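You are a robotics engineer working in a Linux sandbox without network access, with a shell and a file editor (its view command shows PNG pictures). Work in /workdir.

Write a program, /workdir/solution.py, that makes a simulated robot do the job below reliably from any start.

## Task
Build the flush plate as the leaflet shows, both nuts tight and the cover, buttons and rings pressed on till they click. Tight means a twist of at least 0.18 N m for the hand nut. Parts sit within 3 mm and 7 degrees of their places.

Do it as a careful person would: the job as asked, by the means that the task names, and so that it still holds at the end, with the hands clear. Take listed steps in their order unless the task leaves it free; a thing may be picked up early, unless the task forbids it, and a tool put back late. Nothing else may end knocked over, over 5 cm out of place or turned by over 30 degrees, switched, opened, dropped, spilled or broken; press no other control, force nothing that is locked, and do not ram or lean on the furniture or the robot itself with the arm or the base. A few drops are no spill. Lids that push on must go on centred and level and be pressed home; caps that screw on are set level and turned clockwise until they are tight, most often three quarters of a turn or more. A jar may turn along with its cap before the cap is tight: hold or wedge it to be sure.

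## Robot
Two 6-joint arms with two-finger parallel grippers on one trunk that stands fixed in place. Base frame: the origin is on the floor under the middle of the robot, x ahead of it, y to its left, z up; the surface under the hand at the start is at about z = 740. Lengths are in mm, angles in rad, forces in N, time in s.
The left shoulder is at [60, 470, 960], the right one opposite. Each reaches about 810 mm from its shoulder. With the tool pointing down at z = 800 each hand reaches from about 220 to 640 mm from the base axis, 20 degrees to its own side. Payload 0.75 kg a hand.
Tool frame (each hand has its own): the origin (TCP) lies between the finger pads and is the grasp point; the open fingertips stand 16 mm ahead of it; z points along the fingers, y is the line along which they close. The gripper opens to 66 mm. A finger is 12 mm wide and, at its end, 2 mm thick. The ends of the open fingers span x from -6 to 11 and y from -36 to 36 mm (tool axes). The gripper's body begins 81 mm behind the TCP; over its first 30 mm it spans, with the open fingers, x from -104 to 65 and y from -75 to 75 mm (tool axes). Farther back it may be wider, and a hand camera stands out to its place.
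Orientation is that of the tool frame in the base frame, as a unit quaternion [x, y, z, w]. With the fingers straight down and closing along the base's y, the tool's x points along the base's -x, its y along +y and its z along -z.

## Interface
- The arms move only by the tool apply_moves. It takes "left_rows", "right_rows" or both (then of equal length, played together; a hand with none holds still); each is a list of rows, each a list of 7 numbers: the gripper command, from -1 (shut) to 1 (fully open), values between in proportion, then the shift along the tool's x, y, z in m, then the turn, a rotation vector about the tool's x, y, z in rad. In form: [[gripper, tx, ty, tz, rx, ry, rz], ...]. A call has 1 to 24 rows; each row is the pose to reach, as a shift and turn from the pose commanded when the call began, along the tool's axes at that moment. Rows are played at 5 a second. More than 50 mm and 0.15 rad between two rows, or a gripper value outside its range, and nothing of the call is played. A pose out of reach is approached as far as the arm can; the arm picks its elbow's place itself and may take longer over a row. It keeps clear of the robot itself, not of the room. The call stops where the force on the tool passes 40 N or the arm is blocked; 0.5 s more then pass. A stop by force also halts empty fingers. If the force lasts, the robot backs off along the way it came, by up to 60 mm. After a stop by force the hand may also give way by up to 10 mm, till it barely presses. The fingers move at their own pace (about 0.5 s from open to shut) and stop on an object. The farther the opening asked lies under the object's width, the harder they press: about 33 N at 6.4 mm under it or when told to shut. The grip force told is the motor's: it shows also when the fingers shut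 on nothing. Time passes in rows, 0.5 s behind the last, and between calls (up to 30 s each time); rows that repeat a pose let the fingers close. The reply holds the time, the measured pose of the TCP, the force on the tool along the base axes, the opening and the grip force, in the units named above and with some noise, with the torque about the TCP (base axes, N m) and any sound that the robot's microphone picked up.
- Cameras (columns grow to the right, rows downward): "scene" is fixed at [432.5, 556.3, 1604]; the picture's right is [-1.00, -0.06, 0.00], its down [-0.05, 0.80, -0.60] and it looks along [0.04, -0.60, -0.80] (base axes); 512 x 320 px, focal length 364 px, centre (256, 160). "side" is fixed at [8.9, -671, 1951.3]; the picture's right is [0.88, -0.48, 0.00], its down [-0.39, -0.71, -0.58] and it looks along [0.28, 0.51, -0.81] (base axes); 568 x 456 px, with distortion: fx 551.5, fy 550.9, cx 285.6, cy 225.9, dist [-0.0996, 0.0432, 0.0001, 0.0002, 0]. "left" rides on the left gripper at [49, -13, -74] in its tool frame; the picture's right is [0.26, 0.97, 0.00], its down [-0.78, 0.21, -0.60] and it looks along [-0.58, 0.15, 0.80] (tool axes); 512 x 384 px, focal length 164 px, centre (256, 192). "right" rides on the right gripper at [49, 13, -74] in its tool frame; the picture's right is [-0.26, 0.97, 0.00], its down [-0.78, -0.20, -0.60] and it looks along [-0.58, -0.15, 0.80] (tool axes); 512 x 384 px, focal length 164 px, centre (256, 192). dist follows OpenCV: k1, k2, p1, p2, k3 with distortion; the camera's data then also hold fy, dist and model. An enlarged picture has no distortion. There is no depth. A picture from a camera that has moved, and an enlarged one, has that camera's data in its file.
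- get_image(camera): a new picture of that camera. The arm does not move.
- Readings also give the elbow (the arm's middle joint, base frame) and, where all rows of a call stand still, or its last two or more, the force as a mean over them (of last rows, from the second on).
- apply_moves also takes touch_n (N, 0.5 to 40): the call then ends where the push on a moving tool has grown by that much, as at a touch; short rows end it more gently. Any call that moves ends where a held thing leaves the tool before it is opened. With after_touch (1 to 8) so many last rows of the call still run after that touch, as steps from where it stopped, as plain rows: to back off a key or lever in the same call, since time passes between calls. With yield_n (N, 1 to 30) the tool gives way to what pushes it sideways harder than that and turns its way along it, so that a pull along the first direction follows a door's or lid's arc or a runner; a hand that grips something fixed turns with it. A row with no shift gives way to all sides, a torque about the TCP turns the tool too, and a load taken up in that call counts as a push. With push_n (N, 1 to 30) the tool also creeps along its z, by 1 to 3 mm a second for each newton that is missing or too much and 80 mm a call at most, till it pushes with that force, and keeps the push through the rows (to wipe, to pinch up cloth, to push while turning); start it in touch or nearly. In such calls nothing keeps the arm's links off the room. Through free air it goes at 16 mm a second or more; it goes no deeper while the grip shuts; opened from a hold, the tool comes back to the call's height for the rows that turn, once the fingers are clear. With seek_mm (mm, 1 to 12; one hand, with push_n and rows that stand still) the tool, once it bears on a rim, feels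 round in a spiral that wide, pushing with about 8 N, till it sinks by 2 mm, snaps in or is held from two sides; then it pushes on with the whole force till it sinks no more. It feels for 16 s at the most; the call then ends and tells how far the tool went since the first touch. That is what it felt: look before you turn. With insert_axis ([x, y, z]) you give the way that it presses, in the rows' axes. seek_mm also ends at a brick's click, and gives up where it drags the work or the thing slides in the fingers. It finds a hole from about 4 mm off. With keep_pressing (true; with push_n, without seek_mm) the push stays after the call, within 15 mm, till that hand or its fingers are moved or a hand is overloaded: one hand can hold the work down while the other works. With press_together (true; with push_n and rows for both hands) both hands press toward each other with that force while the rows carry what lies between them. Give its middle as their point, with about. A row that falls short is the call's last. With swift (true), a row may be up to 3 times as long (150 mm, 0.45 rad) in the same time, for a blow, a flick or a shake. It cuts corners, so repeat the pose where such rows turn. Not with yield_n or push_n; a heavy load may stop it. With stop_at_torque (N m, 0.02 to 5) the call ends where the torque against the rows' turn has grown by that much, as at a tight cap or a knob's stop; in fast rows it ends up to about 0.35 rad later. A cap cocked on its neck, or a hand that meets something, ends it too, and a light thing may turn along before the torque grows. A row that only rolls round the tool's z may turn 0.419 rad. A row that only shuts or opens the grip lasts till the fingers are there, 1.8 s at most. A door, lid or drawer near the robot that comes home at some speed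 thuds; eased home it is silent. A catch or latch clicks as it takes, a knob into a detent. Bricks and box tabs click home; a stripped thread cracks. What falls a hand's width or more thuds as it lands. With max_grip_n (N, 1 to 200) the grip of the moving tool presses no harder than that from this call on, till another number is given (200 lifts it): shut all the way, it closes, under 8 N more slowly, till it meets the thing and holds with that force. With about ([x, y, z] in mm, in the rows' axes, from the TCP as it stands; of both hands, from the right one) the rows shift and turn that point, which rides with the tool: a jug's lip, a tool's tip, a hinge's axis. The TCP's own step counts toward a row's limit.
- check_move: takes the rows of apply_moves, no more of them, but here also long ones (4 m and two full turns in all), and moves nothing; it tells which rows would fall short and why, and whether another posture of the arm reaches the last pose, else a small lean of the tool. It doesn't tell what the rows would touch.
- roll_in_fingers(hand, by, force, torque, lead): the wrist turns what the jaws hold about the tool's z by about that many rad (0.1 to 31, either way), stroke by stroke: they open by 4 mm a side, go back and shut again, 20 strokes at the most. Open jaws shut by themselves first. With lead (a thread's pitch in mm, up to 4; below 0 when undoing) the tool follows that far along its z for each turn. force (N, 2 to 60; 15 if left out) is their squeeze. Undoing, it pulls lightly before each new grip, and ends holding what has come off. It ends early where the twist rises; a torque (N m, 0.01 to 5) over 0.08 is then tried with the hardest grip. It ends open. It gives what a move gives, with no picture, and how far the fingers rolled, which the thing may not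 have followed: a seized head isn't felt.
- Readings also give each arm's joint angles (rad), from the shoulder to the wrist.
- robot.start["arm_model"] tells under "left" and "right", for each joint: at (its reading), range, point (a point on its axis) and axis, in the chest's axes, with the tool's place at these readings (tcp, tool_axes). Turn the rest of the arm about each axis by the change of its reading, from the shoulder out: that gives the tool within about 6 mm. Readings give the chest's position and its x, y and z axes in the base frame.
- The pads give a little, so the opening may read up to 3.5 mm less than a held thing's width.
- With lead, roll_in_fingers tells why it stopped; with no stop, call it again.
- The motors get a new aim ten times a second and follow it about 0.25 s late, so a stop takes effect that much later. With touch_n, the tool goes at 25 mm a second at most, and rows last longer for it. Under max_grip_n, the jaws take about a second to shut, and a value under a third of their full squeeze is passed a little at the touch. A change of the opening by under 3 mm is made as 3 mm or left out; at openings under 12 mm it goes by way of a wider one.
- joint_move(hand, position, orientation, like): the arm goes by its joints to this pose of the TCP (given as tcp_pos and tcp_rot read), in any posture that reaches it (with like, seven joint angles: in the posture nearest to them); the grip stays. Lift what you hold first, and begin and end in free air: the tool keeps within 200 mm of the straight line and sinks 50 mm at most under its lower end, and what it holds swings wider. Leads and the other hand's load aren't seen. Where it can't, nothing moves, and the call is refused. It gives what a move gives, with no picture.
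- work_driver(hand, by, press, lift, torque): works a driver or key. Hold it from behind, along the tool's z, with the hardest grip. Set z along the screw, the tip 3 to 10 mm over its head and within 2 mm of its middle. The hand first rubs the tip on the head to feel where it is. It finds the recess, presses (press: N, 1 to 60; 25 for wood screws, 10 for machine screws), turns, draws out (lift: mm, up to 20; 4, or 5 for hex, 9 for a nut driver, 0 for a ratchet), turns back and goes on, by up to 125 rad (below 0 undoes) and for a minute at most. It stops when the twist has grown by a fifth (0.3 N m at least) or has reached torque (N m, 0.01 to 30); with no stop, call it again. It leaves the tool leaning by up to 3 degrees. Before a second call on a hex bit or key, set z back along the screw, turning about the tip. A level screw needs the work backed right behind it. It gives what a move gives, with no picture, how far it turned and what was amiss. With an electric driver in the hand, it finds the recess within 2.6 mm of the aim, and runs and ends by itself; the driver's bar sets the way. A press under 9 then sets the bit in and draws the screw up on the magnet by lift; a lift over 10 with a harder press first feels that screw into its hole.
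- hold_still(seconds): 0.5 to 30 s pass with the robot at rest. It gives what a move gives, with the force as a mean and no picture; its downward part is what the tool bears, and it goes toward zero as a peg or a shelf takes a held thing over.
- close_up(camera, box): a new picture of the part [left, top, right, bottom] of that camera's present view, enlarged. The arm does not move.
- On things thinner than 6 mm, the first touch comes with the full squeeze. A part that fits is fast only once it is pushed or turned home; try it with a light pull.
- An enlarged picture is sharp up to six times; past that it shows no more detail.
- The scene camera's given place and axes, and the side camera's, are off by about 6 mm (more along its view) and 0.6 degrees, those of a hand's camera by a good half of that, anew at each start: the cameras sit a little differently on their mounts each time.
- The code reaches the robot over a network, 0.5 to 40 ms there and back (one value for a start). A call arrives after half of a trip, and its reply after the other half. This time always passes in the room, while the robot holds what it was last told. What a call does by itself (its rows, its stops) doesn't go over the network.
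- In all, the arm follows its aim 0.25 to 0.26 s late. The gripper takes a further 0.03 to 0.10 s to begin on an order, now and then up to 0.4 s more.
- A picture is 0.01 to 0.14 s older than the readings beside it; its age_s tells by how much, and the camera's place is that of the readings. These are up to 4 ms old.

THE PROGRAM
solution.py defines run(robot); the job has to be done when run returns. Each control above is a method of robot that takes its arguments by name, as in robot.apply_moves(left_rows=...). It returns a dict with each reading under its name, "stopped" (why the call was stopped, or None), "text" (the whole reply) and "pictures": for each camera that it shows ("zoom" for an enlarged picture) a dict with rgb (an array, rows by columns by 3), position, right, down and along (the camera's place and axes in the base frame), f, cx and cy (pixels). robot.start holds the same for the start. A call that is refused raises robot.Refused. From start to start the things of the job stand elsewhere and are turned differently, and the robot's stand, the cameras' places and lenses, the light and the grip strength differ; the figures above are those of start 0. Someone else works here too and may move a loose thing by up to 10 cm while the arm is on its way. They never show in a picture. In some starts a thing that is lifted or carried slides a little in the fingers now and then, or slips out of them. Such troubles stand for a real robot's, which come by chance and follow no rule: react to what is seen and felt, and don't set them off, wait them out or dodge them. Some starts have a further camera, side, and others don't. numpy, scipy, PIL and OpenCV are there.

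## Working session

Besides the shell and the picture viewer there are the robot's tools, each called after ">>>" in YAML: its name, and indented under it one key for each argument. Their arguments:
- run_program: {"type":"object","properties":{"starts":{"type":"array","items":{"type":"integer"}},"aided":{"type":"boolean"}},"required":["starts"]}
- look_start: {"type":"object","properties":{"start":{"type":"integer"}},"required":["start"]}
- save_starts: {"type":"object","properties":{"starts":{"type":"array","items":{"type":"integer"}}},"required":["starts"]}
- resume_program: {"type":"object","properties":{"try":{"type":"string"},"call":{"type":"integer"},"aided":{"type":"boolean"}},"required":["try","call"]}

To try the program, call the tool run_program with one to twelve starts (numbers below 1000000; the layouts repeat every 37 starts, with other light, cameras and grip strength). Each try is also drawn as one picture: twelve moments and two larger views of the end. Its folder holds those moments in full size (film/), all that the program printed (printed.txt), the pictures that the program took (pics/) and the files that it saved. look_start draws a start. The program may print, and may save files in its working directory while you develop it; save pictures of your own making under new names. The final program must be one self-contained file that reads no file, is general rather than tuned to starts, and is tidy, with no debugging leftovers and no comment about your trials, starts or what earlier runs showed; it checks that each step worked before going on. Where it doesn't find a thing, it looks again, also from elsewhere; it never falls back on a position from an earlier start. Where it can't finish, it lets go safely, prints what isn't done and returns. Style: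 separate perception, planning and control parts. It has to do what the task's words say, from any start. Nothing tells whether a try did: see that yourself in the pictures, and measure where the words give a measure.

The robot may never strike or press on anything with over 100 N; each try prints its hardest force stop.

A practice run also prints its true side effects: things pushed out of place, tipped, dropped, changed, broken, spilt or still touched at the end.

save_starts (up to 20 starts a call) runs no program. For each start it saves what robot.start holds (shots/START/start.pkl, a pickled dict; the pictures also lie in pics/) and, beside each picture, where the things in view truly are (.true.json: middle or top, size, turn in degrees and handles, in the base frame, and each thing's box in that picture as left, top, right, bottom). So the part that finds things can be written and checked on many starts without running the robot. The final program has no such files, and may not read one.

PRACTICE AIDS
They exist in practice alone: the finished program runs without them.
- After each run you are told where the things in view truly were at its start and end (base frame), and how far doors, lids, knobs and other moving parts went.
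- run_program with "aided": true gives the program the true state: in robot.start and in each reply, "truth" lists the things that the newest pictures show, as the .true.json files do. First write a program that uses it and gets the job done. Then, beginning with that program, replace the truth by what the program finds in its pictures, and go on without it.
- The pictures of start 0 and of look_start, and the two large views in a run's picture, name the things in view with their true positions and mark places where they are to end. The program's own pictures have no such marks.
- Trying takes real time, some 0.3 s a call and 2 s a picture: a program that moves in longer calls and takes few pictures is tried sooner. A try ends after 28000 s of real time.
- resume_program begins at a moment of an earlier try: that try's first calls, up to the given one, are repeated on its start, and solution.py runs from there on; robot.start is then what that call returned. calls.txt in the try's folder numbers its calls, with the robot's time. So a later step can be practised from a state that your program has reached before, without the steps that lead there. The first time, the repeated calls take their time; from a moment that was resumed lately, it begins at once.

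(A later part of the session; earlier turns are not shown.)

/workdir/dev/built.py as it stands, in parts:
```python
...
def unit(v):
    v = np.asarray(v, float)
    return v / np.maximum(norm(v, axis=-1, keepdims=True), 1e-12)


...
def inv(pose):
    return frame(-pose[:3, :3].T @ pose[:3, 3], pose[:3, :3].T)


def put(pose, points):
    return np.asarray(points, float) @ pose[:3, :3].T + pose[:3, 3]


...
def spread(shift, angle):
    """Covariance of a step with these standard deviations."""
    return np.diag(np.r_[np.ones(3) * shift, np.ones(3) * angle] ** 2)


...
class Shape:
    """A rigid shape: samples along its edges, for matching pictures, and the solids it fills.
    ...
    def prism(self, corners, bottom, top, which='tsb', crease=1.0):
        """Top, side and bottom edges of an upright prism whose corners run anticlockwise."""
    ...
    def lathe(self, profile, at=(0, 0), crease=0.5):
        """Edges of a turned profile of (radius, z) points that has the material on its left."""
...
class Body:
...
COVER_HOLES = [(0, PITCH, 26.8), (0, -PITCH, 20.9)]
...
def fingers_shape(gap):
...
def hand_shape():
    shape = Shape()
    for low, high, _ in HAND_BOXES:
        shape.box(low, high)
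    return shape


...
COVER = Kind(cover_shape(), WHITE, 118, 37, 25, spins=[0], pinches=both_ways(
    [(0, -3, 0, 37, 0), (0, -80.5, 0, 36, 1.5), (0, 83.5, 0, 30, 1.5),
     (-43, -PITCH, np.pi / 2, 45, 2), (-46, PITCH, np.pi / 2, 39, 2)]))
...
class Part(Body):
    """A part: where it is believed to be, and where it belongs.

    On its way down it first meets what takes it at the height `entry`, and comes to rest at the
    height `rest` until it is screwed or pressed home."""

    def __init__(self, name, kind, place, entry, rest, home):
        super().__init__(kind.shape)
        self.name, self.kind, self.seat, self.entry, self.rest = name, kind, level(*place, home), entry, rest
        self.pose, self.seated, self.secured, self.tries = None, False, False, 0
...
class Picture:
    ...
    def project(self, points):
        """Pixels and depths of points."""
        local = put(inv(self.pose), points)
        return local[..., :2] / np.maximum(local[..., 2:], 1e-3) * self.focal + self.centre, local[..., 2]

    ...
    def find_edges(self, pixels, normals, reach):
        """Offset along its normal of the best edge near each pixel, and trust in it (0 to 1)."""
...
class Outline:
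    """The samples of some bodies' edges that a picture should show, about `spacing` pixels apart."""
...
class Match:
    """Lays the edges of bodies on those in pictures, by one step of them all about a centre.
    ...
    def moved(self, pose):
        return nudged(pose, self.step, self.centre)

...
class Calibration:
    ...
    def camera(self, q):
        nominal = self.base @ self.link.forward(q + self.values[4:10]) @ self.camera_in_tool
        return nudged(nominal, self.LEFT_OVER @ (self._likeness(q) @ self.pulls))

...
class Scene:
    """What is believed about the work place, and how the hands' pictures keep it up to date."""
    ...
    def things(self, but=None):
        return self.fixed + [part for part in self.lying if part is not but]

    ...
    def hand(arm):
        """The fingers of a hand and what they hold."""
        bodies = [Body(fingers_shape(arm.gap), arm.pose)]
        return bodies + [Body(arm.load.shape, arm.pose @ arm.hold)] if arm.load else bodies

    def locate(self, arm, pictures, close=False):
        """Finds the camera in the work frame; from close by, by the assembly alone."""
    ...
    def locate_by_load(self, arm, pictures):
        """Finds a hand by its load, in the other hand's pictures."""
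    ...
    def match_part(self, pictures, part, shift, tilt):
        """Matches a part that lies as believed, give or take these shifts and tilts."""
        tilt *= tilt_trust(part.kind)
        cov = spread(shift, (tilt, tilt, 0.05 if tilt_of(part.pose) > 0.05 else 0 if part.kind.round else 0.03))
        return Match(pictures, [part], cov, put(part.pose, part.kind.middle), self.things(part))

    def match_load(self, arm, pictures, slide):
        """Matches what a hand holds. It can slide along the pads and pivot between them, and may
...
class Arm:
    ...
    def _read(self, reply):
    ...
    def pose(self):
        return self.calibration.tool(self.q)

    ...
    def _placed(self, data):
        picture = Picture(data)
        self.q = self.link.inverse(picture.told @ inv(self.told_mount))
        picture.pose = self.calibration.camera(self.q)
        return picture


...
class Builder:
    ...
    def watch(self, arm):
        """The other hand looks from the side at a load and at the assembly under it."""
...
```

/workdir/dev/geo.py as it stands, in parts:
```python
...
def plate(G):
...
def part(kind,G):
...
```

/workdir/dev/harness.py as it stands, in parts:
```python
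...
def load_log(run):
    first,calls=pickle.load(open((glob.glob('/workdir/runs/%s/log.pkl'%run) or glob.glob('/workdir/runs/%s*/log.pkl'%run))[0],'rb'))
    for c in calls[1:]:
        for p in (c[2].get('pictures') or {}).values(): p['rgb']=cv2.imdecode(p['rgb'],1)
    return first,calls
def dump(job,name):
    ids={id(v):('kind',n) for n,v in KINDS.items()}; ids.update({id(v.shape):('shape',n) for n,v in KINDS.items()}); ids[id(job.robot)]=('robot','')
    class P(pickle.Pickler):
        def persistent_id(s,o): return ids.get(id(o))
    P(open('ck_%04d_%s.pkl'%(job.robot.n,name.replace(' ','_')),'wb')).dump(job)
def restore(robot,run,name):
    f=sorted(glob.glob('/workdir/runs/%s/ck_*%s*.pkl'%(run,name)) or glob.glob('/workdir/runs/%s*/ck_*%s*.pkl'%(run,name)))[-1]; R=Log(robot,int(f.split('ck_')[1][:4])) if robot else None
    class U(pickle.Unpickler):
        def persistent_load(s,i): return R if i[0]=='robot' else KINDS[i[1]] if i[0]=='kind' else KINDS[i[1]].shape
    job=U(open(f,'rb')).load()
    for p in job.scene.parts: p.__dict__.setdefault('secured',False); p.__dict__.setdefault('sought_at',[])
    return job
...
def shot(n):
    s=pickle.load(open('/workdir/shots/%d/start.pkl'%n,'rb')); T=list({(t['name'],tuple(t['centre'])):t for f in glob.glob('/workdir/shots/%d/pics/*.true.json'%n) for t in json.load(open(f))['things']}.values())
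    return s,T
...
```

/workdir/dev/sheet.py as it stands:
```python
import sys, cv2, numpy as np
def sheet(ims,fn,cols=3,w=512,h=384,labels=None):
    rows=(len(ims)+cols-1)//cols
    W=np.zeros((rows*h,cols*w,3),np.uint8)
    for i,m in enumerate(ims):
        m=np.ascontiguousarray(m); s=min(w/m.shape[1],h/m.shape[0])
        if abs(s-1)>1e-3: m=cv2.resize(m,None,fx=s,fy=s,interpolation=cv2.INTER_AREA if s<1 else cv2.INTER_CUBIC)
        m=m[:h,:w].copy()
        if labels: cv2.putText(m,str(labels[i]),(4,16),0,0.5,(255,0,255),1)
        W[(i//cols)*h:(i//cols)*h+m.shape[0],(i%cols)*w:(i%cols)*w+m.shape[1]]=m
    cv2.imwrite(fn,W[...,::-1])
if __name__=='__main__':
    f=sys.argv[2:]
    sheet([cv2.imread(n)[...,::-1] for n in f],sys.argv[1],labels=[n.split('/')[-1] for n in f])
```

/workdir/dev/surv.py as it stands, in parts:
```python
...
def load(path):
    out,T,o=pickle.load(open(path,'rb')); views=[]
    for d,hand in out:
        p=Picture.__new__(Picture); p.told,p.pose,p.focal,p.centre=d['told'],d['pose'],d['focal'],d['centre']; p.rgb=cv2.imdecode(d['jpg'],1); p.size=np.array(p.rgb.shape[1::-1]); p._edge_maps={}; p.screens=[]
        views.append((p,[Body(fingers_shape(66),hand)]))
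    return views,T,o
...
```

>>> run_program:
  starts: [74,80,52,58,60,50,84,88]
  aided: true

```text
start 74: the program ran to its end; ended at 1144 s after 880 calls; force stops 0; side effects: none; picture: runs/043_start74/film.png
truly, at the start (base frame, mm): cross brace middle [607.0, 205.0, 764.0], turned -90.0 degrees; red push rod middle [332.0, 282.0, 766.0], turned 106.0 degrees; return spring middle [508.0, 207.0, 756.0], turned 100.0 degrees; blue push rod middle [313.0, 41.0, 766.0], turned 135.0 degrees; return spring middle [397.0, 259.0, 756.0], turned -23.0 degrees; hand nut middle [460.0, 227.0, 757.0], turned 3.0 degrees; large flush button middle [347.0, -109.0, 761.0], turned 161.0 degrees; hand nut middle [335.0, 102.0, 757.0], turned -98.0 degrees; small flush button middle [329.0, -274.0, 761.0], turned 103.0 degrees; cover plate middle [496.0, -269.0, 767.0], turned -90.0 degrees; large trim ring middle [517.0, 130.0, 754.0], turned -90.0 degrees; small trim ring middle [363.0, -188.0, 754.0], turned 165.0 degrees; back plate middle [472.0, -35.0, 769.0], turned -90.0 degrees; flush plate leaflet middle [634.0, -105.0, 897.0], turned -90.0 degrees; flush plate board middle [502.0, -45.0, 749.0], turned -90.0 degrees; guest soap middle [385.0, -430.0, 751.0], turned -90.0 degrees
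truly, at the end (base frame, mm): cross brace middle [471.0, -36.0, 762.0], turned -90.0 degrees; red push rod middle [471.0, 6.0, 774.0], turned 75.0 degrees; return spring middle [470.0, 6.0, 774.0], turned 85.0 degrees; blue push rod middle [471.0, -78.0, 774.0], turned 135.0 degrees; return spring middle [471.0, -78.0, 774.0], turned 44.0 degrees; hand nut middle [429.0, -36.0, 775.0], turned -70.0 degrees; large flush button middle [471.0, 6.0, 793.0], turned 166.0 degrees; hand nut middle [513.0, -36.0, 775.0], turned -141.0 degrees; small flush button middle [471.0, -78.0, 793.0], turned 124.0 degrees; cover plate middle [471.0, -36.0, 777.0], turned -90.0 degrees; large trim ring middle [471.0, 6.0, 796.0], turned -90.0 degrees; small trim ring middle [471.0, -78.0, 796.0], turned 164.0 degrees; guest soap middle [385.0, -430.0, 751.0], turned -90.0 degrees; lip balm tin middle [468.0, -430.0, 750.0], turned -90.0 degrees; green guest tray left front ear middle [372.0, -558.0, 741.0], turned to -0.0 degrees (shut 90.0, open 0.0); green guest tray left inner wall middle [448.0, -512.0, 741.0], turned to -0.0 degrees (shut 90.0, open 0.0)
truly, parts that move: green guest tray left inner wall turns from 90 (shut) to 0 (open) degrees: -0 at the start, -0 to -0 on the way, -0 at the end; green guest tray left front ear turns from 90 (shut) to 0 (open) degrees: -0 at the start, -0 to -0 on the way, -0 at the end
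The flush plate is built.;  calls 880 MB 320

start 80: the program ran to its end; ended at 1015 s after 748 calls; force stops 0; side effects: none; picture: runs/043_start80/film.png
truly, at the start (base frame, mm): cross brace middle [607.0, 255.0, 764.0], turned -90.0 degrees; red push rod middle [313.0, 49.0, 766.0], turned 58.0 degrees; return spring middle [385.0, 78.0, 756.0], turned -31.0 degrees; blue push rod middle [352.0, 35.0, 766.0], turned -9.0 degrees; return spring middle [366.0, 282.0, 756.0], turned -24.0 degrees; hand nut middle [517.0, 270.0, 757.0], turned -91.0 degrees; large flush button middle [344.0, -87.0, 761.0], turned -8.0 degrees; hand nut middle [476.0, 256.0, 757.0], turned 4.0 degrees; small flush button middle [320.0, -193.0, 761.0], turned -84.0 degrees; cover plate middle [496.0, -219.0, 767.0], turned -90.0 degrees; large trim ring middle [332.0, 143.0, 754.0], turned 99.0 degrees; small trim ring middle [326.0, -306.0, 754.0], turned 118.0 degrees; back plate middle [472.0, 15.0, 769.0], turned -90.0 degrees; flush plate leaflet middle [634.0, -55.0, 897.0], turned -90.0 degrees; flush plate board middle [502.0, 5.0, 749.0], turned -90.0 degrees; guest soap middle [385.0, -380.0, 751.0], turned -90.0 degrees
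truly, at the end (base frame, mm): cross brace middle [474.0, 12.0, 762.0], turned -90.0 degrees; red push rod middle [474.0, 53.0, 774.0], turned 82.0 degrees; return spring middle [474.0, 54.0, 774.0], turned -53.0 degrees; blue push rod middle [474.0, -30.0, 774.0], turned -20.0 degrees; return spring middle [474.0, -30.0, 774.0], turned 34.0 degrees; hand nut middle [516.0, 12.0, 775.0], turned 172.0 degrees; large flush button middle [474.0, 53.0, 793.0], turned 16.0 degrees; hand nut middle [432.0, 12.0, 775.0], turned -34.0 degrees; small flush button middle [474.0, -30.0, 793.0], turned -83.0 degrees; cover plate middle [474.0, 12.0, 777.0], turned -90.0 degrees; large trim ring middle [474.0, 54.0, 796.0], turned 107.0 degrees; small trim ring middle [474.0, -30.0, 796.0], turned 103.0 degrees; guest soap middle [385.0, -380.0, 751.0], turned -90.0 degrees; green guest tray left front ear middle [372.0, -508.0, 741.0], turned to -0.0 degrees (shut 90.0, open 0.0); lip balm tin middle [468.0, -380.0, 750.0], turned -90.0 degrees; green guest tray left inner wall middle [448.0, -462.0, 741.0], turned to -0.0 degrees (shut 90.0, open 0.0)
truly, parts that move: green guest tray left inner wall turns from 90 (shut) to 0 (open) degrees: -0 at the start, -0 to -0 on the way, -0 at the end; green guest tray left front ear turns from 90 (shut) to 0 (open) degrees: -0 at the start, -0 to -0 on the way, -0 at the end
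The flush plate is built.;  calls 748 MB 307

start 52: the program ran to its end; ended at 1339 s after 1060 calls; force stops 1, the hardest at 40 N; side effects: none; picture: runs/043_start52/film.png
truly, at the start (base frame, mm): cross brace middle [607.0, 255.0, 764.0], turned -90.0 degrees; red push rod middle [314.0, -101.0, 766.0], turned 90.0 degrees; return spring middle [514.0, 289.0, 756.0], turned 113.0 degrees; blue push rod middle [490.0, 323.0, 766.0], turned -109.0 degrees; return spring middle [462.0, 200.0, 756.0], turned -165.0 degrees; hand nut middle [363.0, 201.0, 757.0], turned 115.0 degrees; large flush button middle [358.0, 54.0, 761.0], turned -163.0 degrees; hand nut middle [364.0, 284.0, 758.0], turned 153.0 degrees; small flush button middle [323.0, -199.0, 761.0], turned 138.0 degrees; cover plate middle [496.0, -219.0, 767.0], turned -90.0 degrees; large trim ring middle [517.0, 180.0, 754.0], turned -90.0 degrees; small trim ring middle [374.0, -123.0, 754.0], turned -162.0 degrees; back plate middle [472.0, 15.0, 769.0], turned -90.0 degrees; flush plate board middle [502.0, 5.0, 749.0], turned -90.0 degrees; flush plate leaflet middle [634.0, -55.0, 897.0], turned -90.0 degrees; guest soap middle [385.0, -380.0, 751.0], turned -90.0 degrees
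truly, at the end (base frame, mm): cross brace middle [475.0, 14.0, 762.0], turned -90.0 degrees; red push rod middle [474.0, 55.0, 774.0], turned 117.0 degrees; return spring middle [475.0, -29.0, 774.0], turned 90.0 degrees; blue push rod middle [474.0, -29.0, 774.0], turned -133.0 degrees; return spring middle [474.0, 56.0, 774.0], turned -176.0 degrees; large flush button middle [474.0, 55.0, 793.0], turned -136.0 degrees; hand nut middle [433.0, 13.0, 775.0], turned 97.0 degrees; small flush button middle [474.0, -29.0, 793.0], turned 140.0 degrees; cover plate middle [475.0, 14.0, 777.0], turned -90.0 degrees; large trim ring middle [475.0, 56.0, 796.0], turned -76.0 degrees; small trim ring middle [475.0, -28.0, 796.0], turned -159.0 degrees; guest soap middle [385.0, -380.0, 751.0], turned -90.0 degrees; green guest tray left front ear middle [372.0, -508.0, 741.0], turned to -0.0 degrees (shut 90.0, open 0.0); lip balm tin middle [468.0, -380.0, 750.0], turned -90.0 degrees; green guest tray left inner wall middle [448.0, -462.0, 741.0], turned to -0.0 degrees (shut 90.0, open 0.0); green guest tray left wall top middle [448.0, -485.0, 741.0], turned to -0.0 degrees (shut 90.0, open 0.0)
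truly, parts that move: green guest tray left inner wall turns from 90 (shut) to 0 (open) degrees: -0 at the start, -0 to -0 on the way, -0 at the end; green guest tray left front ear turns from 90 (shut) to 0 (open) degrees: -0 at the start, -0 to -0 on the way, -0 at the end; green guest tray left wall top turns from 90 (shut) to 0 (open) degrees: -0 at the start, -0 to -0 on the way, -0 at the end
The flush plate is built.;  calls 1060 MB 338

start 58: the program ran to its end; ended at 1358 s after 1119 calls; force stops 0; side effects: none; picture: runs/043_start58/film.png
truly, at the start (base frame, mm): cross brace middle [557.0, 255.0, 764.0], turned -90.0 degrees; red push rod middle [264.0, 20.0, 766.0], turned 38.0 degrees; return spring middle [315.0, 65.0, 756.0], turned -81.0 degrees; blue push rod middle [325.0, 189.0, 766.0], turned -143.0 degrees; return spring middle [328.0, 321.0, 756.0], turned -1.0 degrees; hand nut middle [293.0, -23.0, 757.0], turned -84.0 degrees; large flush button middle [282.0, -137.0, 761.0], turned -111.0 degrees; hand nut middle [302.0, 137.0, 757.0], turned -132.0 degrees; small flush button middle [288.0, -203.0, 761.0], turned 77.0 degrees; cover plate middle [446.0, -219.0, 767.0], turned -90.0 degrees; large trim ring middle [432.0, 187.0, 754.0], turned 8.0 degrees; small trim ring middle [322.0, -281.0, 754.0], turned -90.0 degrees; flush plate leaflet middle [584.0, -55.0, 897.0], turned -90.0 degrees; back plate middle [422.0, 15.0, 769.0], turned -90.0 degrees; flush plate board middle [452.0, 5.0, 749.0], turned -90.0 degrees; lip balm tin middle [418.0, -380.0, 750.0], turned -90.0 degrees
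truly, at the end (base frame, mm): cross brace middle [426.0, 14.0, 762.0], turned -90.0 degrees; red push rod middle [426.0, 56.0, 774.0], turned 64.0 degrees; return spring middle [426.0, 56.0, 774.0], turned -62.0 degrees; blue push rod middle [426.0, -28.0, 774.0], turned -151.0 degrees; return spring middle [426.0, -28.0, 774.0], turned 9.0 degrees; hand nut middle [468.0, 14.0, 775.0], turned -100.0 degrees; large flush button middle [426.0, 56.0, 793.0], turned -54.0 degrees; hand nut middle [384.0, 14.0, 775.0], turned -153.0 degrees; small flush button middle [426.0, -28.0, 793.0], turned 78.0 degrees; cover plate middle [426.0, 14.0, 777.0], turned -90.0 degrees; large trim ring middle [426.0, 56.0, 796.0], turned -1.0 degrees; small trim ring middle [426.0, -28.0, 796.0], turned -73.0 degrees; guest soap middle [335.0, -380.0, 751.0], turned -90.0 degrees; lip balm tin middle [418.0, -380.0, 750.0], turned -90.0 degrees; green guest tray left front ear middle [322.0, -508.0, 741.0], turned to -0.0 degrees (shut 90.0, open 0.0); green guest tray left inner wall middle [398.0, -462.0, 741.0], turned to -0.0 degrees (shut 90.0, open 0.0)
truly, parts that move: green guest tray left inner wall turns from 90 (shut) to 0 (open) degrees: -0 at the start, -0 to -0 on the way, -0 at the end; green guest tray left front ear turns from 90 (shut) to 0 (open) degrees: -0 at the start, -0 to -0 on the way, -0 at the end
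The flush plate is built.;  calls 1119 MB 331

start 60: the program ran to its end; ended at 1140 s after 849 calls; force stops 0; side effects: none; picture: runs/043_start60/film.png
truly, at the start (base frame, mm): cross brace middle [557.0, 255.0, 764.0], turned -90.0 degrees; red push rod middle [298.0, 95.0, 766.0], turned 174.0 degrees; return spring middle [333.0, 192.0, 756.0], turned -14.0 degrees; blue push rod middle [280.0, -24.0, 766.0], turned 3.0 degrees; return spring middle [263.0, 80.0, 756.0], turned 121.0 degrees; hand nut middle [300.0, 236.0, 757.0], turned -100.0 degrees; large flush button middle [336.0, -166.0, 761.0], turned 20.0 degrees; hand nut middle [284.0, 344.0, 753.0], turned -153.0 degrees; small flush button middle [316.0, -72.0, 761.0], turned -64.0 degrees; cover plate middle [446.0, -219.0, 767.0], turned -90.0 degrees; large trim ring middle [449.0, 194.0, 754.0], turned 83.0 degrees; small trim ring middle [331.0, -273.0, 754.0], turned 26.0 degrees; flush plate leaflet middle [584.0, -55.0, 897.0], turned -90.0 degrees; back plate middle [422.0, 15.0, 769.0], turned -90.0 degrees; guest soap middle [335.0, -380.0, 751.0], turned -90.0 degrees; lip balm tin middle [418.0, -380.0, 750.0], turned -90.0 degrees
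truly, at the end (base frame, mm): cross brace middle [426.0, 13.0, 762.0], turned -90.0 degrees; red push rod middle [426.0, 55.0, 774.0], turned -161.0 degrees; return spring middle [425.0, -30.0, 774.0], turned 19.0 degrees; blue push rod middle [426.0, -30.0, 774.0], turned -10.0 degrees; return spring middle [425.0, 54.0, 774.0], turned -166.0 degrees; hand nut middle [468.0, 13.0, 775.0], turned -148.0 degrees; large flush button middle [426.0, 55.0, 793.0], turned 36.0 degrees; hand nut middle [384.0, 12.0, 775.0], turned 32.0 degrees; small flush button middle [426.0, -30.0, 793.0], turned -63.0 degrees; cover plate middle [426.0, 12.0, 777.0], turned -90.0 degrees; large trim ring middle [426.0, 54.0, 796.0], turned 90.0 degrees; small trim ring middle [426.0, -30.0, 796.0], turned 42.0 degrees; guest soap middle [335.0, -380.0, 751.0], turned -90.0 degrees; lip balm tin middle [418.0, -380.0, 750.0], turned -90.0 degrees; green guest tray left front ear middle [322.0, -508.0, 741.0], turned to -0.0 degrees (shut 90.0, open 0.0); green guest tray left inner wall middle [398.0, -462.0, 741.0], turned to -0.0 degrees (shut 90.0, open 0.0)
truly, parts that move: green guest tray left inner wall turns from 90 (shut) to 0 (open) degrees: -0 at the start, -0 to -0 on the way, -0 at the end; green guest tray left front ear turns from 90 (shut) to 0 (open) degrees: -0 at the start, -0 to -0 on the way, -0 at the end
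The flush plate is built.;  calls 849 MB 307

start 50: the program ran to its end; ended at 1136 s after 913 calls; force stops 0; side effects: none; picture: runs/043_start50/film.png
truly, at the start (base frame, mm): cross brace middle [657.0, 305.0, 764.0], turned -90.0 degrees; red push rod middle [437.0, 227.0, 766.0], turned 139.0 degrees; return spring middle [421.0, 292.0, 756.0], turned 123.0 degrees; blue push rod middle [377.0, 224.0, 766.0], turned -29.0 degrees; return spring middle [424.0, 374.0, 756.0], turned -41.0 degrees; hand nut middle [534.0, 377.0, 757.0], turned 40.0 degrees; large flush button middle [391.0, -36.0, 761.0], turned -72.0 degrees; hand nut middle [420.0, 152.0, 757.0], turned -135.0 degrees; small flush button middle [401.0, 80.0, 761.0], turned -161.0 degrees; cover plate middle [546.0, -169.0, 767.0], turned -90.0 degrees; large trim ring middle [567.0, 230.0, 754.0], turned -90.0 degrees; small trim ring middle [402.0, -216.0, 754.0], turned -139.0 degrees; back plate middle [522.0, 65.0, 769.0], turned -90.0 degrees; guest soap middle [435.0, -330.0, 751.0], turned -90.0 degrees; flush plate leaflet middle [684.0, -5.0, 897.0], turned -90.0 degrees; flush plate board middle [552.0, 55.0, 749.0], turned -90.0 degrees
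truly, at the end (base frame, mm): cross brace middle [529.0, 60.0, 762.0], turned -90.0 degrees; red push rod middle [528.0, 102.0, 774.0], turned 134.0 degrees; return spring middle [528.0, 18.0, 774.0], turned 105.0 degrees; blue push rod middle [528.0, 18.0, 774.0], turned -31.0 degrees; return spring middle [527.0, 103.0, 774.0], turned -53.0 degrees; hand nut middle [570.0, 60.0, 775.0], turned -23.0 degrees; large flush button middle [528.0, 102.0, 793.0], turned -49.0 degrees; hand nut middle [486.0, 60.0, 775.0], turned -163.0 degrees; small flush button middle [528.0, 18.0, 793.0], turned -152.0 degrees; cover plate middle [528.0, 60.0, 777.0], turned -90.0 degrees; large trim ring middle [528.0, 102.0, 796.0], turned -69.0 degrees; small trim ring middle [528.0, 18.0, 796.0], turned -43.0 degrees; guest soap middle [435.0, -330.0, 751.0], turned -90.0 degrees; green guest tray left front ear middle [422.0, -458.0, 741.0], turned to -0.0 degrees (shut 90.0, open 0.0); green guest tray left inner wall middle [498.0, -412.0, 741.0], turned to -0.0 degrees (shut 90.0, open 0.0); green guest tray left wall top middle [498.0, -435.0, 741.0], turned to -0.0 degrees (shut 90.0, open 0.0)
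truly, parts that move: green guest tray left inner wall turns from 90 (shut) to 0 (open) degrees: -0 at the start, -0 to -0 on the way, -0 at the end; green guest tray left front ear turns from 90 (shut) to 0 (open) degrees: -0 at the start, -0 to -0 on the way, -0 at the end; green guest tray left wall top turns from 90 (shut) to 0 (open) degrees: -0 at the start, -0 to -0 on the way, -0 at the end; green guest tray left back ear turns from 90 (shut) to 0 (open) degrees: 0 at the start, 0 to 0 on the way, 0 at the end
The flush plate is built.;  calls 913 MB 303

start 84: the program ran to its end; ended at 1040 s after 809 calls; force stops 0; side effects: none; picture: runs/043_start84/film.png
truly, at the start (base frame, mm): cross brace middle [607.0, 255.0, 764.0], turned -90.0 degrees; red push rod middle [384.0, 130.0, 766.0], turned 140.0 degrees; return spring middle [444.0, 142.0, 756.0], turned -75.0 degrees; blue push rod middle [356.0, 211.0, 766.0], turned -173.0 degrees; return spring middle [521.0, 315.0, 756.0], turned -78.0 degrees; hand nut middle [337.0, 166.0, 757.0], turned 95.0 degrees; large flush button middle [344.0, -113.0, 761.0], turned -22.0 degrees; hand nut middle [322.0, 91.0, 757.0], turned -36.0 degrees; small flush button middle [337.0, -187.0, 761.0], turned -50.0 degrees; cover plate middle [496.0, -219.0, 767.0], turned -90.0 degrees; large trim ring middle [517.0, 180.0, 754.0], turned -90.0 degrees; small trim ring middle [348.0, -11.0, 754.0], turned -115.0 degrees; back plate middle [472.0, 15.0, 769.0], turned -90.0 degrees; flush plate board middle [502.0, 5.0, 749.0], turned -90.0 degrees; flush plate leaflet middle [634.0, -55.0, 897.0], turned -90.0 degrees; guest soap middle [385.0, -380.0, 751.0], turned -90.0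 degrees
truly, at the end (base frame, mm): cross brace middle [478.0, 12.0, 762.0], turned -90.0 degrees; red push rod middle [477.0, 53.0, 774.0], turned 155.0 degrees; return spring middle [477.0, -30.0, 774.0], turned -105.0 degrees; hand nut middle [435.0, 11.0, 775.0], turned 50.0 degrees; large flush button middle [477.0, 53.0, 793.0], turned -2.0 degrees; hand nut middle [519.0, 12.0, 775.0], turned -85.0 degrees; small flush button middle [477.0, -31.0, 793.0], turned -51.0 degrees; cover plate middle [477.0, 11.0, 777.0], turned -90.0 degrees; large trim ring middle [477.0, 53.0, 796.0], turned -84.0 degrees; small trim ring middle [477.0, -31.0, 796.0], turned -129.0 degrees; guest soap middle [385.0, -380.0, 751.0], turned -90.0 degrees; green guest tray left front ear middle [372.0, -508.0, 741.0], turned to -0.0 degrees (shut 90.0, open 0.0); lip balm tin middle [468.0, -380.0, 750.0], turned -90.0 degrees; green guest tray left inner wall middle [448.0, -462.0, 741.0], turned to -0.0 degrees (shut 90.0, open 0.0); green guest tray left wall top middle [448.0, -485.0, 741.0], turned to -0.0 degrees (shut 90.0, open 0.0); green guest tray left outer wall middle [448.0, -508.0, 741.0], turned to 0.0 degrees (shut 90.0, open 0.0)
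truly, parts that move: green guest tray left inner wall turns from 90 (shut) to 0 (open) degrees: -0 at the start, -0 to -0 on the way, -0 at the end; green guest tray left front ear turns from 90 (shut) to 0 (open) degrees: -0 at the start, -0 to -0 on the way, -0 at the end; green guest tray left wall top turns from 90 (shut) to 0 (open) degrees: -0 at the start, -0 to -0 on the way, -0 at the end; green guest tray left outer wall turns from 90 (shut) to 0 (open) degrees: 0 at the start, 0 to 0 on the way, 0 at the end
The flush plate is built.;  calls 809 MB 311

start 88: the program ran to its end; ended at 1050 s after 789 calls; force stops 0; side effects: none; picture: runs/043_start88/film.png
truly, at the start (base frame, mm): cross brace middle [707.0, 255.0, 764.0], turned -90.0 degrees; red push rod middle [579.0, 153.0, 766.0], turned 31.0 degrees; return spring middle [511.0, 324.0, 756.0], turned -113.0 degrees; blue push rod middle [570.0, 332.0, 766.0], turned 108.0 degrees; return spring middle [418.0, 236.0, 756.0], turned -98.0 degrees; hand nut middle [483.0, 217.0, 757.0], turned 4.0 degrees; large flush button middle [455.0, -71.0, 761.0], turned 34.0 degrees; hand nut middle [470.0, 17.0, 757.0], turned 132.0 degrees; small flush button middle [458.0, -181.0, 761.0], turned 75.0 degrees; cover plate middle [596.0, -219.0, 767.0], turned -90.0 degrees; large trim ring middle [598.0, 248.0, 754.0], turned -169.0 degrees; small trim ring middle [443.0, -302.0, 754.0], turned -58.0 degrees; back plate middle [572.0, 15.0, 769.0], turned -90.0 degrees; flush plate board middle [602.0, 5.0, 749.0], turned -90.0 degrees; flush plate leaflet middle [734.0, -55.0, 897.0], turned -90.0 degrees; guest soap middle [485.0, -380.0, 751.0], turned -90.0 degrees
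truly, at the end (base frame, mm): cross brace middle [573.0, 8.0, 762.0], turned -89.0 degrees; red push rod middle [574.0, 50.0, 774.0], turned 24.0 degrees; return spring middle [573.0, 50.0, 774.0], turned -153.0 degrees; blue push rod middle [574.0, -34.0, 774.0], turned 8.0 degrees; return spring middle [574.0, -35.0, 774.0], turned 165.0 degrees; hand nut middle [531.0, 7.0, 775.0], turned -45.0 degrees; large flush button middle [573.0, 50.0, 793.0], turned 52.0 degrees; hand nut middle [615.0, 8.0, 775.0], turned 82.0 degrees; small flush button middle [574.0, -34.0, 793.0], turned 104.0 degrees; cover plate middle [573.0, 8.0, 777.0], turned -90.0 degrees; large trim ring middle [573.0, 50.0, 796.0], turned -180.0 degrees; small trim ring middle [574.0, -34.0, 796.0], turned 47.0 degrees; guest soap middle [485.0, -380.0, 751.0], turned -90.0 degrees; green guest tray left front ear middle [472.0, -508.0, 741.0], turned to -0.0 degrees (shut 90.0, open 0.0); green guest tray left inner wall middle [548.0, -462.0, 741.0], turned to -0.0 degrees (shut 90.0, open 0.0); lip balm tin middle [568.0, -380.0, 750.0], turned -90.0 degrees
truly, parts that move: green guest tray left inner wall turns from 90 (shut) to 0 (open) degrees: -0 at the start, -0 to -0 on the way, -0 at the end; green guest tray left front ear turns from 90 (shut) to 0 (open) degrees: -0 at the start, -0 to -0 on the way, -0 at the end
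The flush plate is built.;  calls 789 MB 295
```

```bash
cd /workdir; python dev/summ.py 043; for d in runs/043_*; do echo $d $(grep -A2 "believed" $d/o.txt | tr -d '\n' | sed 's/--//g; s/  */ /g; s/truth cover plate//g; s/plate .array(//g; s/yaw -90.0//g' | sed 's/believed/\n  B/g' | tail -n +3 | head -3 | cut -c1-100 | tr '\n' '|'); done; grep -c "TAKE" runs/043_*/o.txt | tr '\n' ' '
```

```text
043_start50 built takes 13 maxcost 3.3 rubs 15 nuts ['36deg z18. n25 0.95/-0.32 0.00/-0.35', '31deg z18. n13 3.11/0.01 0.14/-0.24'] cpu ['97']
      Trying again: the far hand nut is not where it was expected.
      Trying again: the small trim ring did not click home.
043_start52 built takes 15 maxcost 2.5 rubs 6 nuts ['36deg z18. n30 0.27/-0.4 0.27/-0.39', '31deg z18. n13 2.83/-0.3 0.14/-0.35'] cpu ['223']
         HEARD 'thud'
      Trying again: the left arm did not get through: dropped.
         STOP stopped in row 3 (left hand): the force on the tool passed its limit at 40 N (the readings are from after the stop); the c
      Trying again: the large trim ring did not click home.
043_start58 built takes 17 maxcost 1.0 rubs 20 nuts ['32deg z18. n25 0.27/-0.35 0.27/-0.36', '30deg z18. n13 2.83/-0.25 0.27/-0.29'] cpu ['127']
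      Trying again: the cross brace slipped out of the fingers.
      Trying again: the left arm did not get through: dropped.
      Trying again: the spring on the blue rod does not go in.
      Trying again: the left arm did not get through: dropped.
043_start60 built takes 14 maxcost 1.0 rubs 13 nuts ['34deg z18. n25 0.54/-0.2 0.14/-0.44', '41deg z18. n14 0.00/-0.38 0.14/-0.28'] cpu ['129']
043_start74 built takes 14 maxcost 2.2 rubs 4 nuts ['29deg z18. n27 0.81/-0.31 0.00/-0.38', '40deg z18. n14 0.14/-0.25 0.14/-0.22'] cpu ['85']
      Trying again: the small trim ring slipped out of the fingers.
043_start80 built takes 13 maxcost 1.6 rubs 2 nuts ['50deg z18. n30 0.41/-0.33 0.54/-0.38', '26deg z18. n13 2.83/-0.2 0.27/-0.25'] cpu ['84']
043_start84 built takes 12 maxcost 1.5 rubs 9 nuts ['37deg z18. n27 0.95/-0.41 0.00/-0.22', '30deg z18. n13 2.97/-0.27 0.00/-0.31'] cpu ['108']
043_start88 built takes 12 maxcost 3.2 rubs 3 nuts ['34deg z18. n48 0.27/-0.33 0.41/-0.28', '34deg z18. n25 0.27/-0.28 0.27/-0.31'] cpu ['81']
runs/043_start50 B [-4.65 -1.62 79.9 ] [-1. -6. 81.] tilt 1 [ 61. 102.] [ 7., -5., 20.])] | B [-0.52 0.92 64.58] [ 4. -4. 66.] tilt 1 [46. 85.] [ 7., -5., 20.])] | B [ 1.15 -1.35 28.83] [ 6. -6. 30.] tilt 1 [ 9. 50.] [ 7., -6., 20.])]|
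runs/043_start52 B [-2.7 -2.94 75.88] [-1. -4. 77.] yaw -91.0 tilt 2 [55. 98.] [ 3., -2., 20.])] | B [-0.68 1.66 61.36] [ 1. 1. 62.] tilt 0 [43. 81.] [ 3., -2., 20.])] | B [ 1.21 -0.65 28.57] [ 2. -2. 30.] tilt 1 [10. 50.] [ 3., -2., 20.])]|
runs/043_start58 B [ 0.93 -0.69 80.27] [ 5. -1. 81.] tilt 1 [ 61. 101.] [ 5., -1., 20.])] | B [-0.43 0.21 62.62] [ 4. -1. 63.] tilt 1 [43. 83.] [ 5., -1., 20.])] | B [ 0.62 -0.6 28.72] [ 5. -2. 29.] tilt 1 [ 9. 49.] [ 4., -2., 20.])]|
runs/043_start60 B [ 0.99 -5.55 78.74] [ 4. -7. 79.] tilt 1 [ 58. 101.] [ 4., -3., 20.])] | B [-0.31 0.72 60.71] [ 3. -1. 61.] tilt 1 [41. 81.] [ 4., -3., 20.])] | B [ 0.38 -0.67 28.84] [ 4. -3. 29.] tilt 0 [10. 49.] [ 4., -3., 20.])]|
runs/043_start74 B [ 1.7 -5.05 85.88] [ 0. -4. 86.] yaw -89.0 tilt 0 [ 67. 106.] [-1., -1., 20.])] | B [ 0.06 -0.45 65.33] [-2. 0. 66.] tilt 1 [47. 85.] [-1., -1., 20.])] | B [ 0.88 -1.11 28.97] [-1. -1. 30.] tilt 1 [ 9. 50.] [-1., -1., 20.])]|
runs/043_start80 B [ 2.43 -3.7 78.64] [ 3. -6. 80.] tilt 1 [ 59. 101.] [ 3., -4., 20.])] | B [ 0.44 1.2 64.48] [ 2. -2. 65.] tilt 0 [46. 84.] [ 3., -4., 20.])] | B [ 0.93 -0.58 28.13] [ 2. -4. 29.] tilt 0 [10. 48.] [ 2., -4., 20.])]|
runs/043_start84 B [-3.02 0.65 83.43] [ 0. -2. 85.] yaw -91.0 tilt 0 [ 65. 104.] [ 5., -4., 20.])] | B [ 3.31 1.79 69.7 ] [ 7. -1. 71.] tilt 0 [52. 91.] [ 5., -4., 20.])] | B [ 3.86 -1.97 27.21] [ 6. -3. 30.] tilt 1 [ 9. 50.] [ 6., -4., 20.])] |
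runs/043_start88 B [-4.26 2.78 78.2 ] [-4. -4. 79.] tilt 2 [ 58. 100.] [ 2., -8., 20.])] | B [ 0.19 0.78 63.34] [ 0. -6. 64.] tilt 0 [45. 83.] [ 2., -8., 20.])] | B [ 1.11 -0.57 28.13] [ 1. -8. 29.] tilt 0 [10. 48.] [ 1., -8., 20.])]|
runs/043_start50/o.txt:13 runs/043_start52/o.txt:15 runs/043_start58/o.txt:17 runs/043_start60/o.txt:14 runs/043_start74/o.txt:14 runs/043_start80/o.txt:13 runs/043_start84/o.txt:12 runs/043_start88/o.txt:12 
```

```bash
cd /workdir/dev; cat > t35.py <<'EOF'
"""watch pictures: residuals by edge"""
from harness import *
import collections
def collect(run):
    first,calls=load_log(run); f=sorted(glob.glob('/workdir/runs/%s/ck_*fit_cover*.pkl'%run))[-1]
    s=restore(None,run,'fit_cover'); n=int(f.split('ck_')[1][:4])+1; part=s.scene.parts[7]; out=[]; plate=None
    while len(out)<3:
        name,kw,r,_=calls[n-first]
        if name=='apply_moves':
            for a in s.arms: a._read(r)
            a=s.arms[0 if 'left_rows' in kw else 1]
            if a.gap<47 and a.squeeze>10 and a.load is None and part.pose is not None: a.load,a.hold,part.pose=part,inv(a.pose)@part.pose,None; H=a
            n+=1; continue
        a=s.arms[0 if kw['camera']=='left' else 1]; pics=[]; T={}
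        while calls[n-first][0]!='apply_moves' and calls[n-first][1]['camera']==a.side:
            pics.append(a._placed(list(calls[n-first][2]['pictures'].values())[0])); T.update({t['name']:t for t in calls[n-first][2].get('truth',[])}); n+=1
        if 'back plate' in T: plate=np.array(T['back plate']['centre'])
        if a.load:
            if len(pics)>1: s.scene.locate(a,pics)
            a.hold=inv(a.pose)@s.scene.match_load(a,pics[-1:],1.5).moved(a.pose@a.hold)
        elif part.pose is not None: s.scene.locate(a,pics); part.pose=s.scene.match_part(pics[1:],part,(3,3,.7),.002).moved(part.pose)
        else:
            import copy
            cal=copy.deepcopy(a.calibration); hand=s.scene.hand(H)+[Body(hand_shape(),H.pose)]
            for p in pics: p.screens=hand
            s.scene.locate(a,pics,True); pics[1].screens=s.scene.hand(a); s.scene.locate_by_load(H,pics[1:])
            out.append(dict(pics=pics,cover=H.pose@H.hold,hand=[(H.gap,H.pose),(a.gap,a.pose)],true=np.array(T['cover plate']['centre'])-np.r_[plate[:2],749],prior=cal.camera(a.q)))
    for o in out:
        for p in o['pics']: p.screens=[]; p._edge_maps={}
    return out
if __name__=='__main__':
    D={r.split('/')[-1]:collect(r.split('/')[-1]) for r in sorted(glob.glob('/workdir/runs/043_*'))}
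    pickle.dump(D,open('/tmp/watch.pkl','wb'))
EOF
PYTHONPATH=$PYTHONPATH:. python t35.py; cat > t36.py <<'EOF'
from harness import *
import collections
D=pickle.load(open('/tmp/watch.pkl','rb')); S=Scene()
for p in S.parts[:7]: p.pose,p.seated=p.seat,True
R=collections.defaultdict(list)
for run,L in D.items():
    for o in L[:2]:
        p=o['pics'][1]; cover=Body(COVER.shape,o['cover']); scr=[Body(fingers_shape(g),P) for g,P in o['hand']]+[Body(hand_shape(),o['hand'][0][1])]
        for name,b,others in (('cover',cover,S.things()+scr),('plate',S.plate,S.things()[1:]+scr+[cover])):
            m=Match([p],[b],spread(2,.01),b.pose[:3,3],others); b=Body(b.shape,m.moved(b.pose)); ol=Outline(p,[b],others,3)
            off,tr=p.find_edges(ol.pixels,ol.normals,3); loc=put(inv(b.pose),ol.points)
            out=np.sign((ol.normals*(ol.pixels-p.project(put(b.pose,Z*18))[0])).sum(1))
            for q,e,t,sg,sc in zip(loc,off,tr,out,ol.scale):
                half=(65,98) if name=='cover' else (60.8,93.8)
                key=(name,)+tuple(('%+.0f'%q[k] if abs(abs(q[k])-half[k])<.3 or (name=='plate' and abs(abs(q[k])-(51.05,84.2)[k])<.05) else '*') for k in (0,1))+('%.0f'%q[2] if min(abs(q[2]-z) for z in (0,37,33,7.55,40.9,18.1))<.05 else '*',)
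                if t>.5: R[key].append(e*sg/sc)
for k in sorted(R):
    if len(R[k])>60: print(k,len(R[k]),'median %.2f'%np.median(R[k]),np.percentile(R[k],[25,75]))
EOF
PYTHONPATH=$PYTHONPATH:. python t36.py
```

```text
('cover', '*', '*', '33') 662 median -0.40 [-0.55 -0.22]
('cover', '*', '*', '37') 1590 median 0.06 [-0.06  0.26]
('cover', '*', '+98', '-0') 457 median -0.01 [-0.05  0.03]
('cover', '*', '+98', '0') 567 median -0.00 [-0.03  0.04]
('cover', '*', '+98', '37') 987 median 0.13 [0.02 0.25]
('cover', '*', '-98', '37') 411 median 0.74 [0.33 1.09]
('cover', '+65', '*', '37') 878 median -0.00 [-0.06  0.07]
('cover', '+65', '+98', '*') 246 median 0.11 [0.02 0.24]
('cover', '-65', '*', '-0') 499 median -0.08 [-0.2  -0.02]
('cover', '-65', '*', '0') 1041 median -0.05 [-0.13 -0.  ]
('cover', '-65', '*', '37') 1484 median 0.04 [0.02 0.08]
('cover', '-65', '+98', '*') 402 median -0.02 [-0.09  0.04]
('cover', '-65', '-98', '*') 235 median 0.26 [-0.    0.66]
('plate', '*', '+84', '41') 97 median -0.29 [-0.4  -0.18]
('plate', '*', '+94', '41') 117 median -0.18 [-0.38  0.1 ]
('plate', '*', '+94', '8') 1100 median 0.05 [-0.01  0.36]
('plate', '*', '-84', '41') 67 median 0.14 [0.08 0.22]
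('plate', '*', '-94', '41') 66 median 0.06 [-0.    0.12]
('plate', '*', '-94', '8') 232 median 0.03 [-0.04  0.15]
('plate', '+51', '+84', '*') 159 median -0.00 [-0.05  0.05]
('plate', '+51', '+94', '*') 294 median 0.02 [-0.03  0.08]
('plate', '+61', '*', '8') 147 median 0.05 [-0.11  0.31]
('plate', '+61', '+94', '*') 188 median -0.08 [-0.13 -0.01]
('plate', '-51', '*', '41') 89 median -0.17 [-0.27  0.05]
('plate', '-51', '+94', '*') 343 median 0.01 [-0.05  0.07]
('plate', '-51', '-84', '*') 196 median 0.20 [0.09 0.27]
('plate', '-61', '*', '41') 130 median -0.12 [-0.58  0.07]
('plate', '-61', '*', '8') 1545 median 0.03 [-0.03  0.12]
('plate', '-61', '+84', '*') 369 median 0.04 [-0.04  0.14]
('plate', '-61', '+94', '*') 344 median -0.01 [-0.07  0.05]
('plate', '-61', '-84', '*') 258 median -0.06 [-0.19  0.01]
('plate', '-61', '-94', '*') 242 median -0.09 [-0.16 -0.05]
```

```bash
cd /workdir/dev; cat > t37.py <<'EOF'
from harness import *
s,T=shot(0); print([(t['name'],t.get('size')) for t in T if t['name'] in('cover plate','back plate','flush plate board')])
D=pickle.load(open('/tmp/watch.pkl','rb')); S=Scene()
for p in S.parts[:7]: p.pose,p.seated=p.seat,True
E=collections=[]
for run,L in D.items():
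    for o in L[:2]:
        p=o['pics'][1]; cover=Body(COVER.shape,o['cover']); scr=[Body(fingers_shape(g),P) for g,P in o['hand']]+[Body(hand_shape(),o['hand'][0][1])]
        los=unit(Z*30-p.pose[:3,3]); row=[]
        for marks in ([S.plate],[S.plate]+S.parts[:5],[S.board],[S.board,S.leaflet],[cover]):
            m=Match(o['pics'] if marks[0] is not cover else [p],marks,spread(3,.01),Z*30,[b for b in S.things()+scr+[cover] if b not in marks]); row+=[m.step[:3]@los]
        row+=[(o['true']-put(o['cover'],Z*18.5))@los,(o['prior'][:3,3]-p.pose[:3,3])@los]; E.append(row)
print('along the line of sight: plate, assembly, board, board+leaflet, cover, truth, prior camera'); print(np.mean(E,0),np.std(E,0))
EOF
PYTHONPATH=$PYTHONPATH:. python t37.py
```

```text
[('cover plate', [196.0, 130.0, 37.0]), ('back plate', [188.0, 122.0, 41.0]), ('flush plate board', [660.0, 380.0, 19.0])]
along the line of sight: plate, assembly, board, board+leaflet, cover, truth, prior camera
[ 0.2   0.07  0.07  0.11 -0.05 -1.99 -0.  ] [0.2  0.18 0.48 0.51 0.26 0.66 0.29]
```

```bash
cd /workdir/dev; cat > t38.py <<'EOF'
from harness import *
D=pickle.load(open('/tmp/watch.pkl','rb')); S=Scene()
for p in S.parts[:7]: p.pose,p.seated=p.seat,True
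def shape(d,dz0,dz1,dr,t):
    x,y=65-d,98-d
    sh=Shape().prism([(-x,-y),(x,-y),(x,y),(-x,y)],dz0,37-dz1)
    for a,b,r in COVER_HOLES: sh.lathe([(r+5,37-dz1),(r+dr,37-dz1),(r+dr,t),(r+5,t)],(a,b),1)
    sh.solids=COVER.shape.solids
    return sh
for par in ((0,0,0,0,33),(.25,.25,.25,0,33),(.4,.3,.3,0,33.3),(.3,.3,.3,0.2,33.5),(.5,0,0,0,33),(0,.4,.4,0,33),(.5,.5,.5,0,33.5),(.4,.4,0,0,33.5)):
    sh=shape(*par); E=[]
    for run,L in D.items():
        for o in L[:2]:
            p=o['pics'][1]; scr=[Body(fingers_shape(g),P) for g,P in o['hand']]+[Body(hand_shape(),o['hand'][0][1])]
            m=Match([p],[Body(sh,o['cover'])],spread(3,.01),Z*30,S.things()+scr); E.append(np.r_[put(m.moved(o['cover']),Z*18.5)-o['true'],m.share])
    print(par,np.mean(E,0),np.std(E,0))
EOF
PYTHONPATH=$PYTHONPATH:. python t38.py; sed -n '/FIT cover/,/FIT large flush/p' ../runs/043_start84/o.txt | cut -c1-150 | sed -n 18,60p
```

```text
(0, 0, 0, 0, 33) [ 1.48 -1.08 -0.7   0.81] [0.7  0.58 0.39 0.05]
(0.25, 0.25, 0.25, 0, 33) [0.09 0.13 0.33 0.84] [0.47 0.5  0.36 0.04]
(0.4, 0.3, 0.3, 0, 33.3) [-0.35  0.55  0.62  0.84] [0.47 0.49 0.37 0.04]
(0.3, 0.3, 0.3, 0.2, 33.5) [-0.17  0.37  0.53  0.83] [0.49 0.49 0.38 0.05]
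(0.5, 0, 0, 0, 33) [ 0.73 -0.39 -0.31  0.75] [0.63 0.53 0.43 0.04]
(0, 0.4, 0.4, 0, 33) [-0.15  0.15  0.63  0.82] [0.4  0.48 0.32 0.03]
(0.5, 0.5, 0.5, 0, 33.5) [-1.27  1.43  1.33  0.84] [0.42 0.43 0.36 0.04]
(0.4, 0.4, 0, 0, 33.5) [-0.    0.24  0.14  0.84] [0.48 0.48 0.36 0.04]
[553]     up 3 h 9.6 [-1.71  0.65  0.    4.   -7.91 -3.36]
      locate left [ 0.25  0.1  -0.2  -1.11 -0.02  0.48] share 0.76 n 561
      watch [ 0.34  0.5   1.13  2.46 -1.23 -1.35] share 0.83 n 442 sd [0.14 0.15 0.16 1.03 0.92 0.89]
[556]   held [ 0.07 -0.04 -0.32 -1.34 -6.17 -0.35] share 0.83 n 244 at [ 3.46  2.01 51.2 ] axis [ -8.3  -11.54] gap 35.2
     believed [ 3.31  1.79 69.7 ]
     truth cover plate [ 7. -1. 71.] yaw -90.0 tilt 0 [52. 91.]
     plate [array([ 5., -4., 20.])]
[560]     up 4 h 1.3 [ 0.01 -0.33  0.   -0.05  0.11  3.87]
[562]     low 2 h 27.8 [-2.03 -1.96  0.    1.68 11.83 -9.35] Fz 6.6
        rub 1.5 h -12.7 Fz -2.8
[569]     low 6 h 1.0 [-1.69  1.24  0.    8.95 -4.34  0.07] Fz 5.0
      locate left [-5.13  1.01  0.88 -2.95 -3.61  9.2 ] share 0.60 n 342
      watch [  1.87  -0.58  -1.6   -0.94   4.53 -11.56] share 0.90 n 414 sd [0.12 0.14 0.2  1.08 1.03 0.74]
[573]   held [  0.03  -0.11   0.07   2.94 -24.99  -8.56] share 0.83 n 253 at [ 4.21 -2.17  8.71] axis [-19.32  10.87] gap 35.2
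     believed [ 3.86 -1.97 27.21]
     truth cover plate [ 6. -3. 30.] yaw -90.0 tilt 1 [ 9. 50.]
     plate [array([ 6., -4., 20.])]
[578]     up 4 h 2.2 [ 0.93 -1.77  0.   -4.64  9.29 -3.51]
      locate left [  4.29  -1.87  -2.72   2.24  -3.16 -10.05] share 0.73 n 401
      watch [-1.37  2.43  1.95 -4.87  4.77  2.07] share 0.91 n 451 sd [0.12 0.12 0.15 0.96 0.99 0.78]
[581]   held [0.02 0.12 0.04 1.6  1.64 0.3 ] share 0.81 n 253 at [-1.31  3.96 43.81] axis [-9.6  -3.86] gap 35.2
     believed [-1.49  3.89 62.31]
     truth cover plate [ 2.  1. 63.] yaw -89.0 tilt 0 [44. 83.]
     plate [array([ 5., -5., 20.])]
[583]     up 2 h 3.8 [-0.45  0.49 -0.    1.94  3.46  4.17]
[590]     low 7 h -0.4 [-1.8   2.38  0.    1.06 10.45  5.52] Fz 0.8
      locate left [ 0.16 -0.09  0.35 -0.53  0.33  0.03] share 0.68 n 124
      watch [-1.28  1.21  0.73 -2.34  0.52  5.08] share 0.90 n 459 sd [0.11 0.14 0.19 1.13 1.01 0.79]
[594]   held [ 0.01 -0.06 -0.02 -0.19 -1.59  0.03] share 0.85 n 252 at [ 1.18 -1.37  9.67] axis [-13.27   2.64] gap 35.2
     believed [ 0.93 -1.32 28.17]
     truth cover plate [ 5. -5. 29.] yaw -90.0 tilt 1 [10. 49.]
     plate [array([ 5., -5., 20.])]
[598]   part cover plate [-2.13  0.98  1.    4.99 10.15  3.01] share 0.87 n 385 [-1.14 -0.29 10.67]
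     truth cover plate [ 5. -5. 29.] yaw -90.0 tilt 0 [10. 47.]
[598] PRESS cover plate
      locate left [ 0.44 -0.57  0.21  0.24  0.65 -0.25] share 0.63 n 342
[605]     up 1 h 4.2 [  0.92  -0.19   0.   -12.72  -6.34  -1.08]
   HEARD 'snap'
[615]   part cover plate [ 0.92  0.38 -1.91 -7.76  5.15 -5.13] share 0.87 n 364 [-0.32 -0.06  8.75]
     truth cover plate [ 5. -4. 28.] yaw -90.0 tilt 0 [ 9. 46.]
[615] FIT large flush button cpu 94 06:40:14 clock None
```

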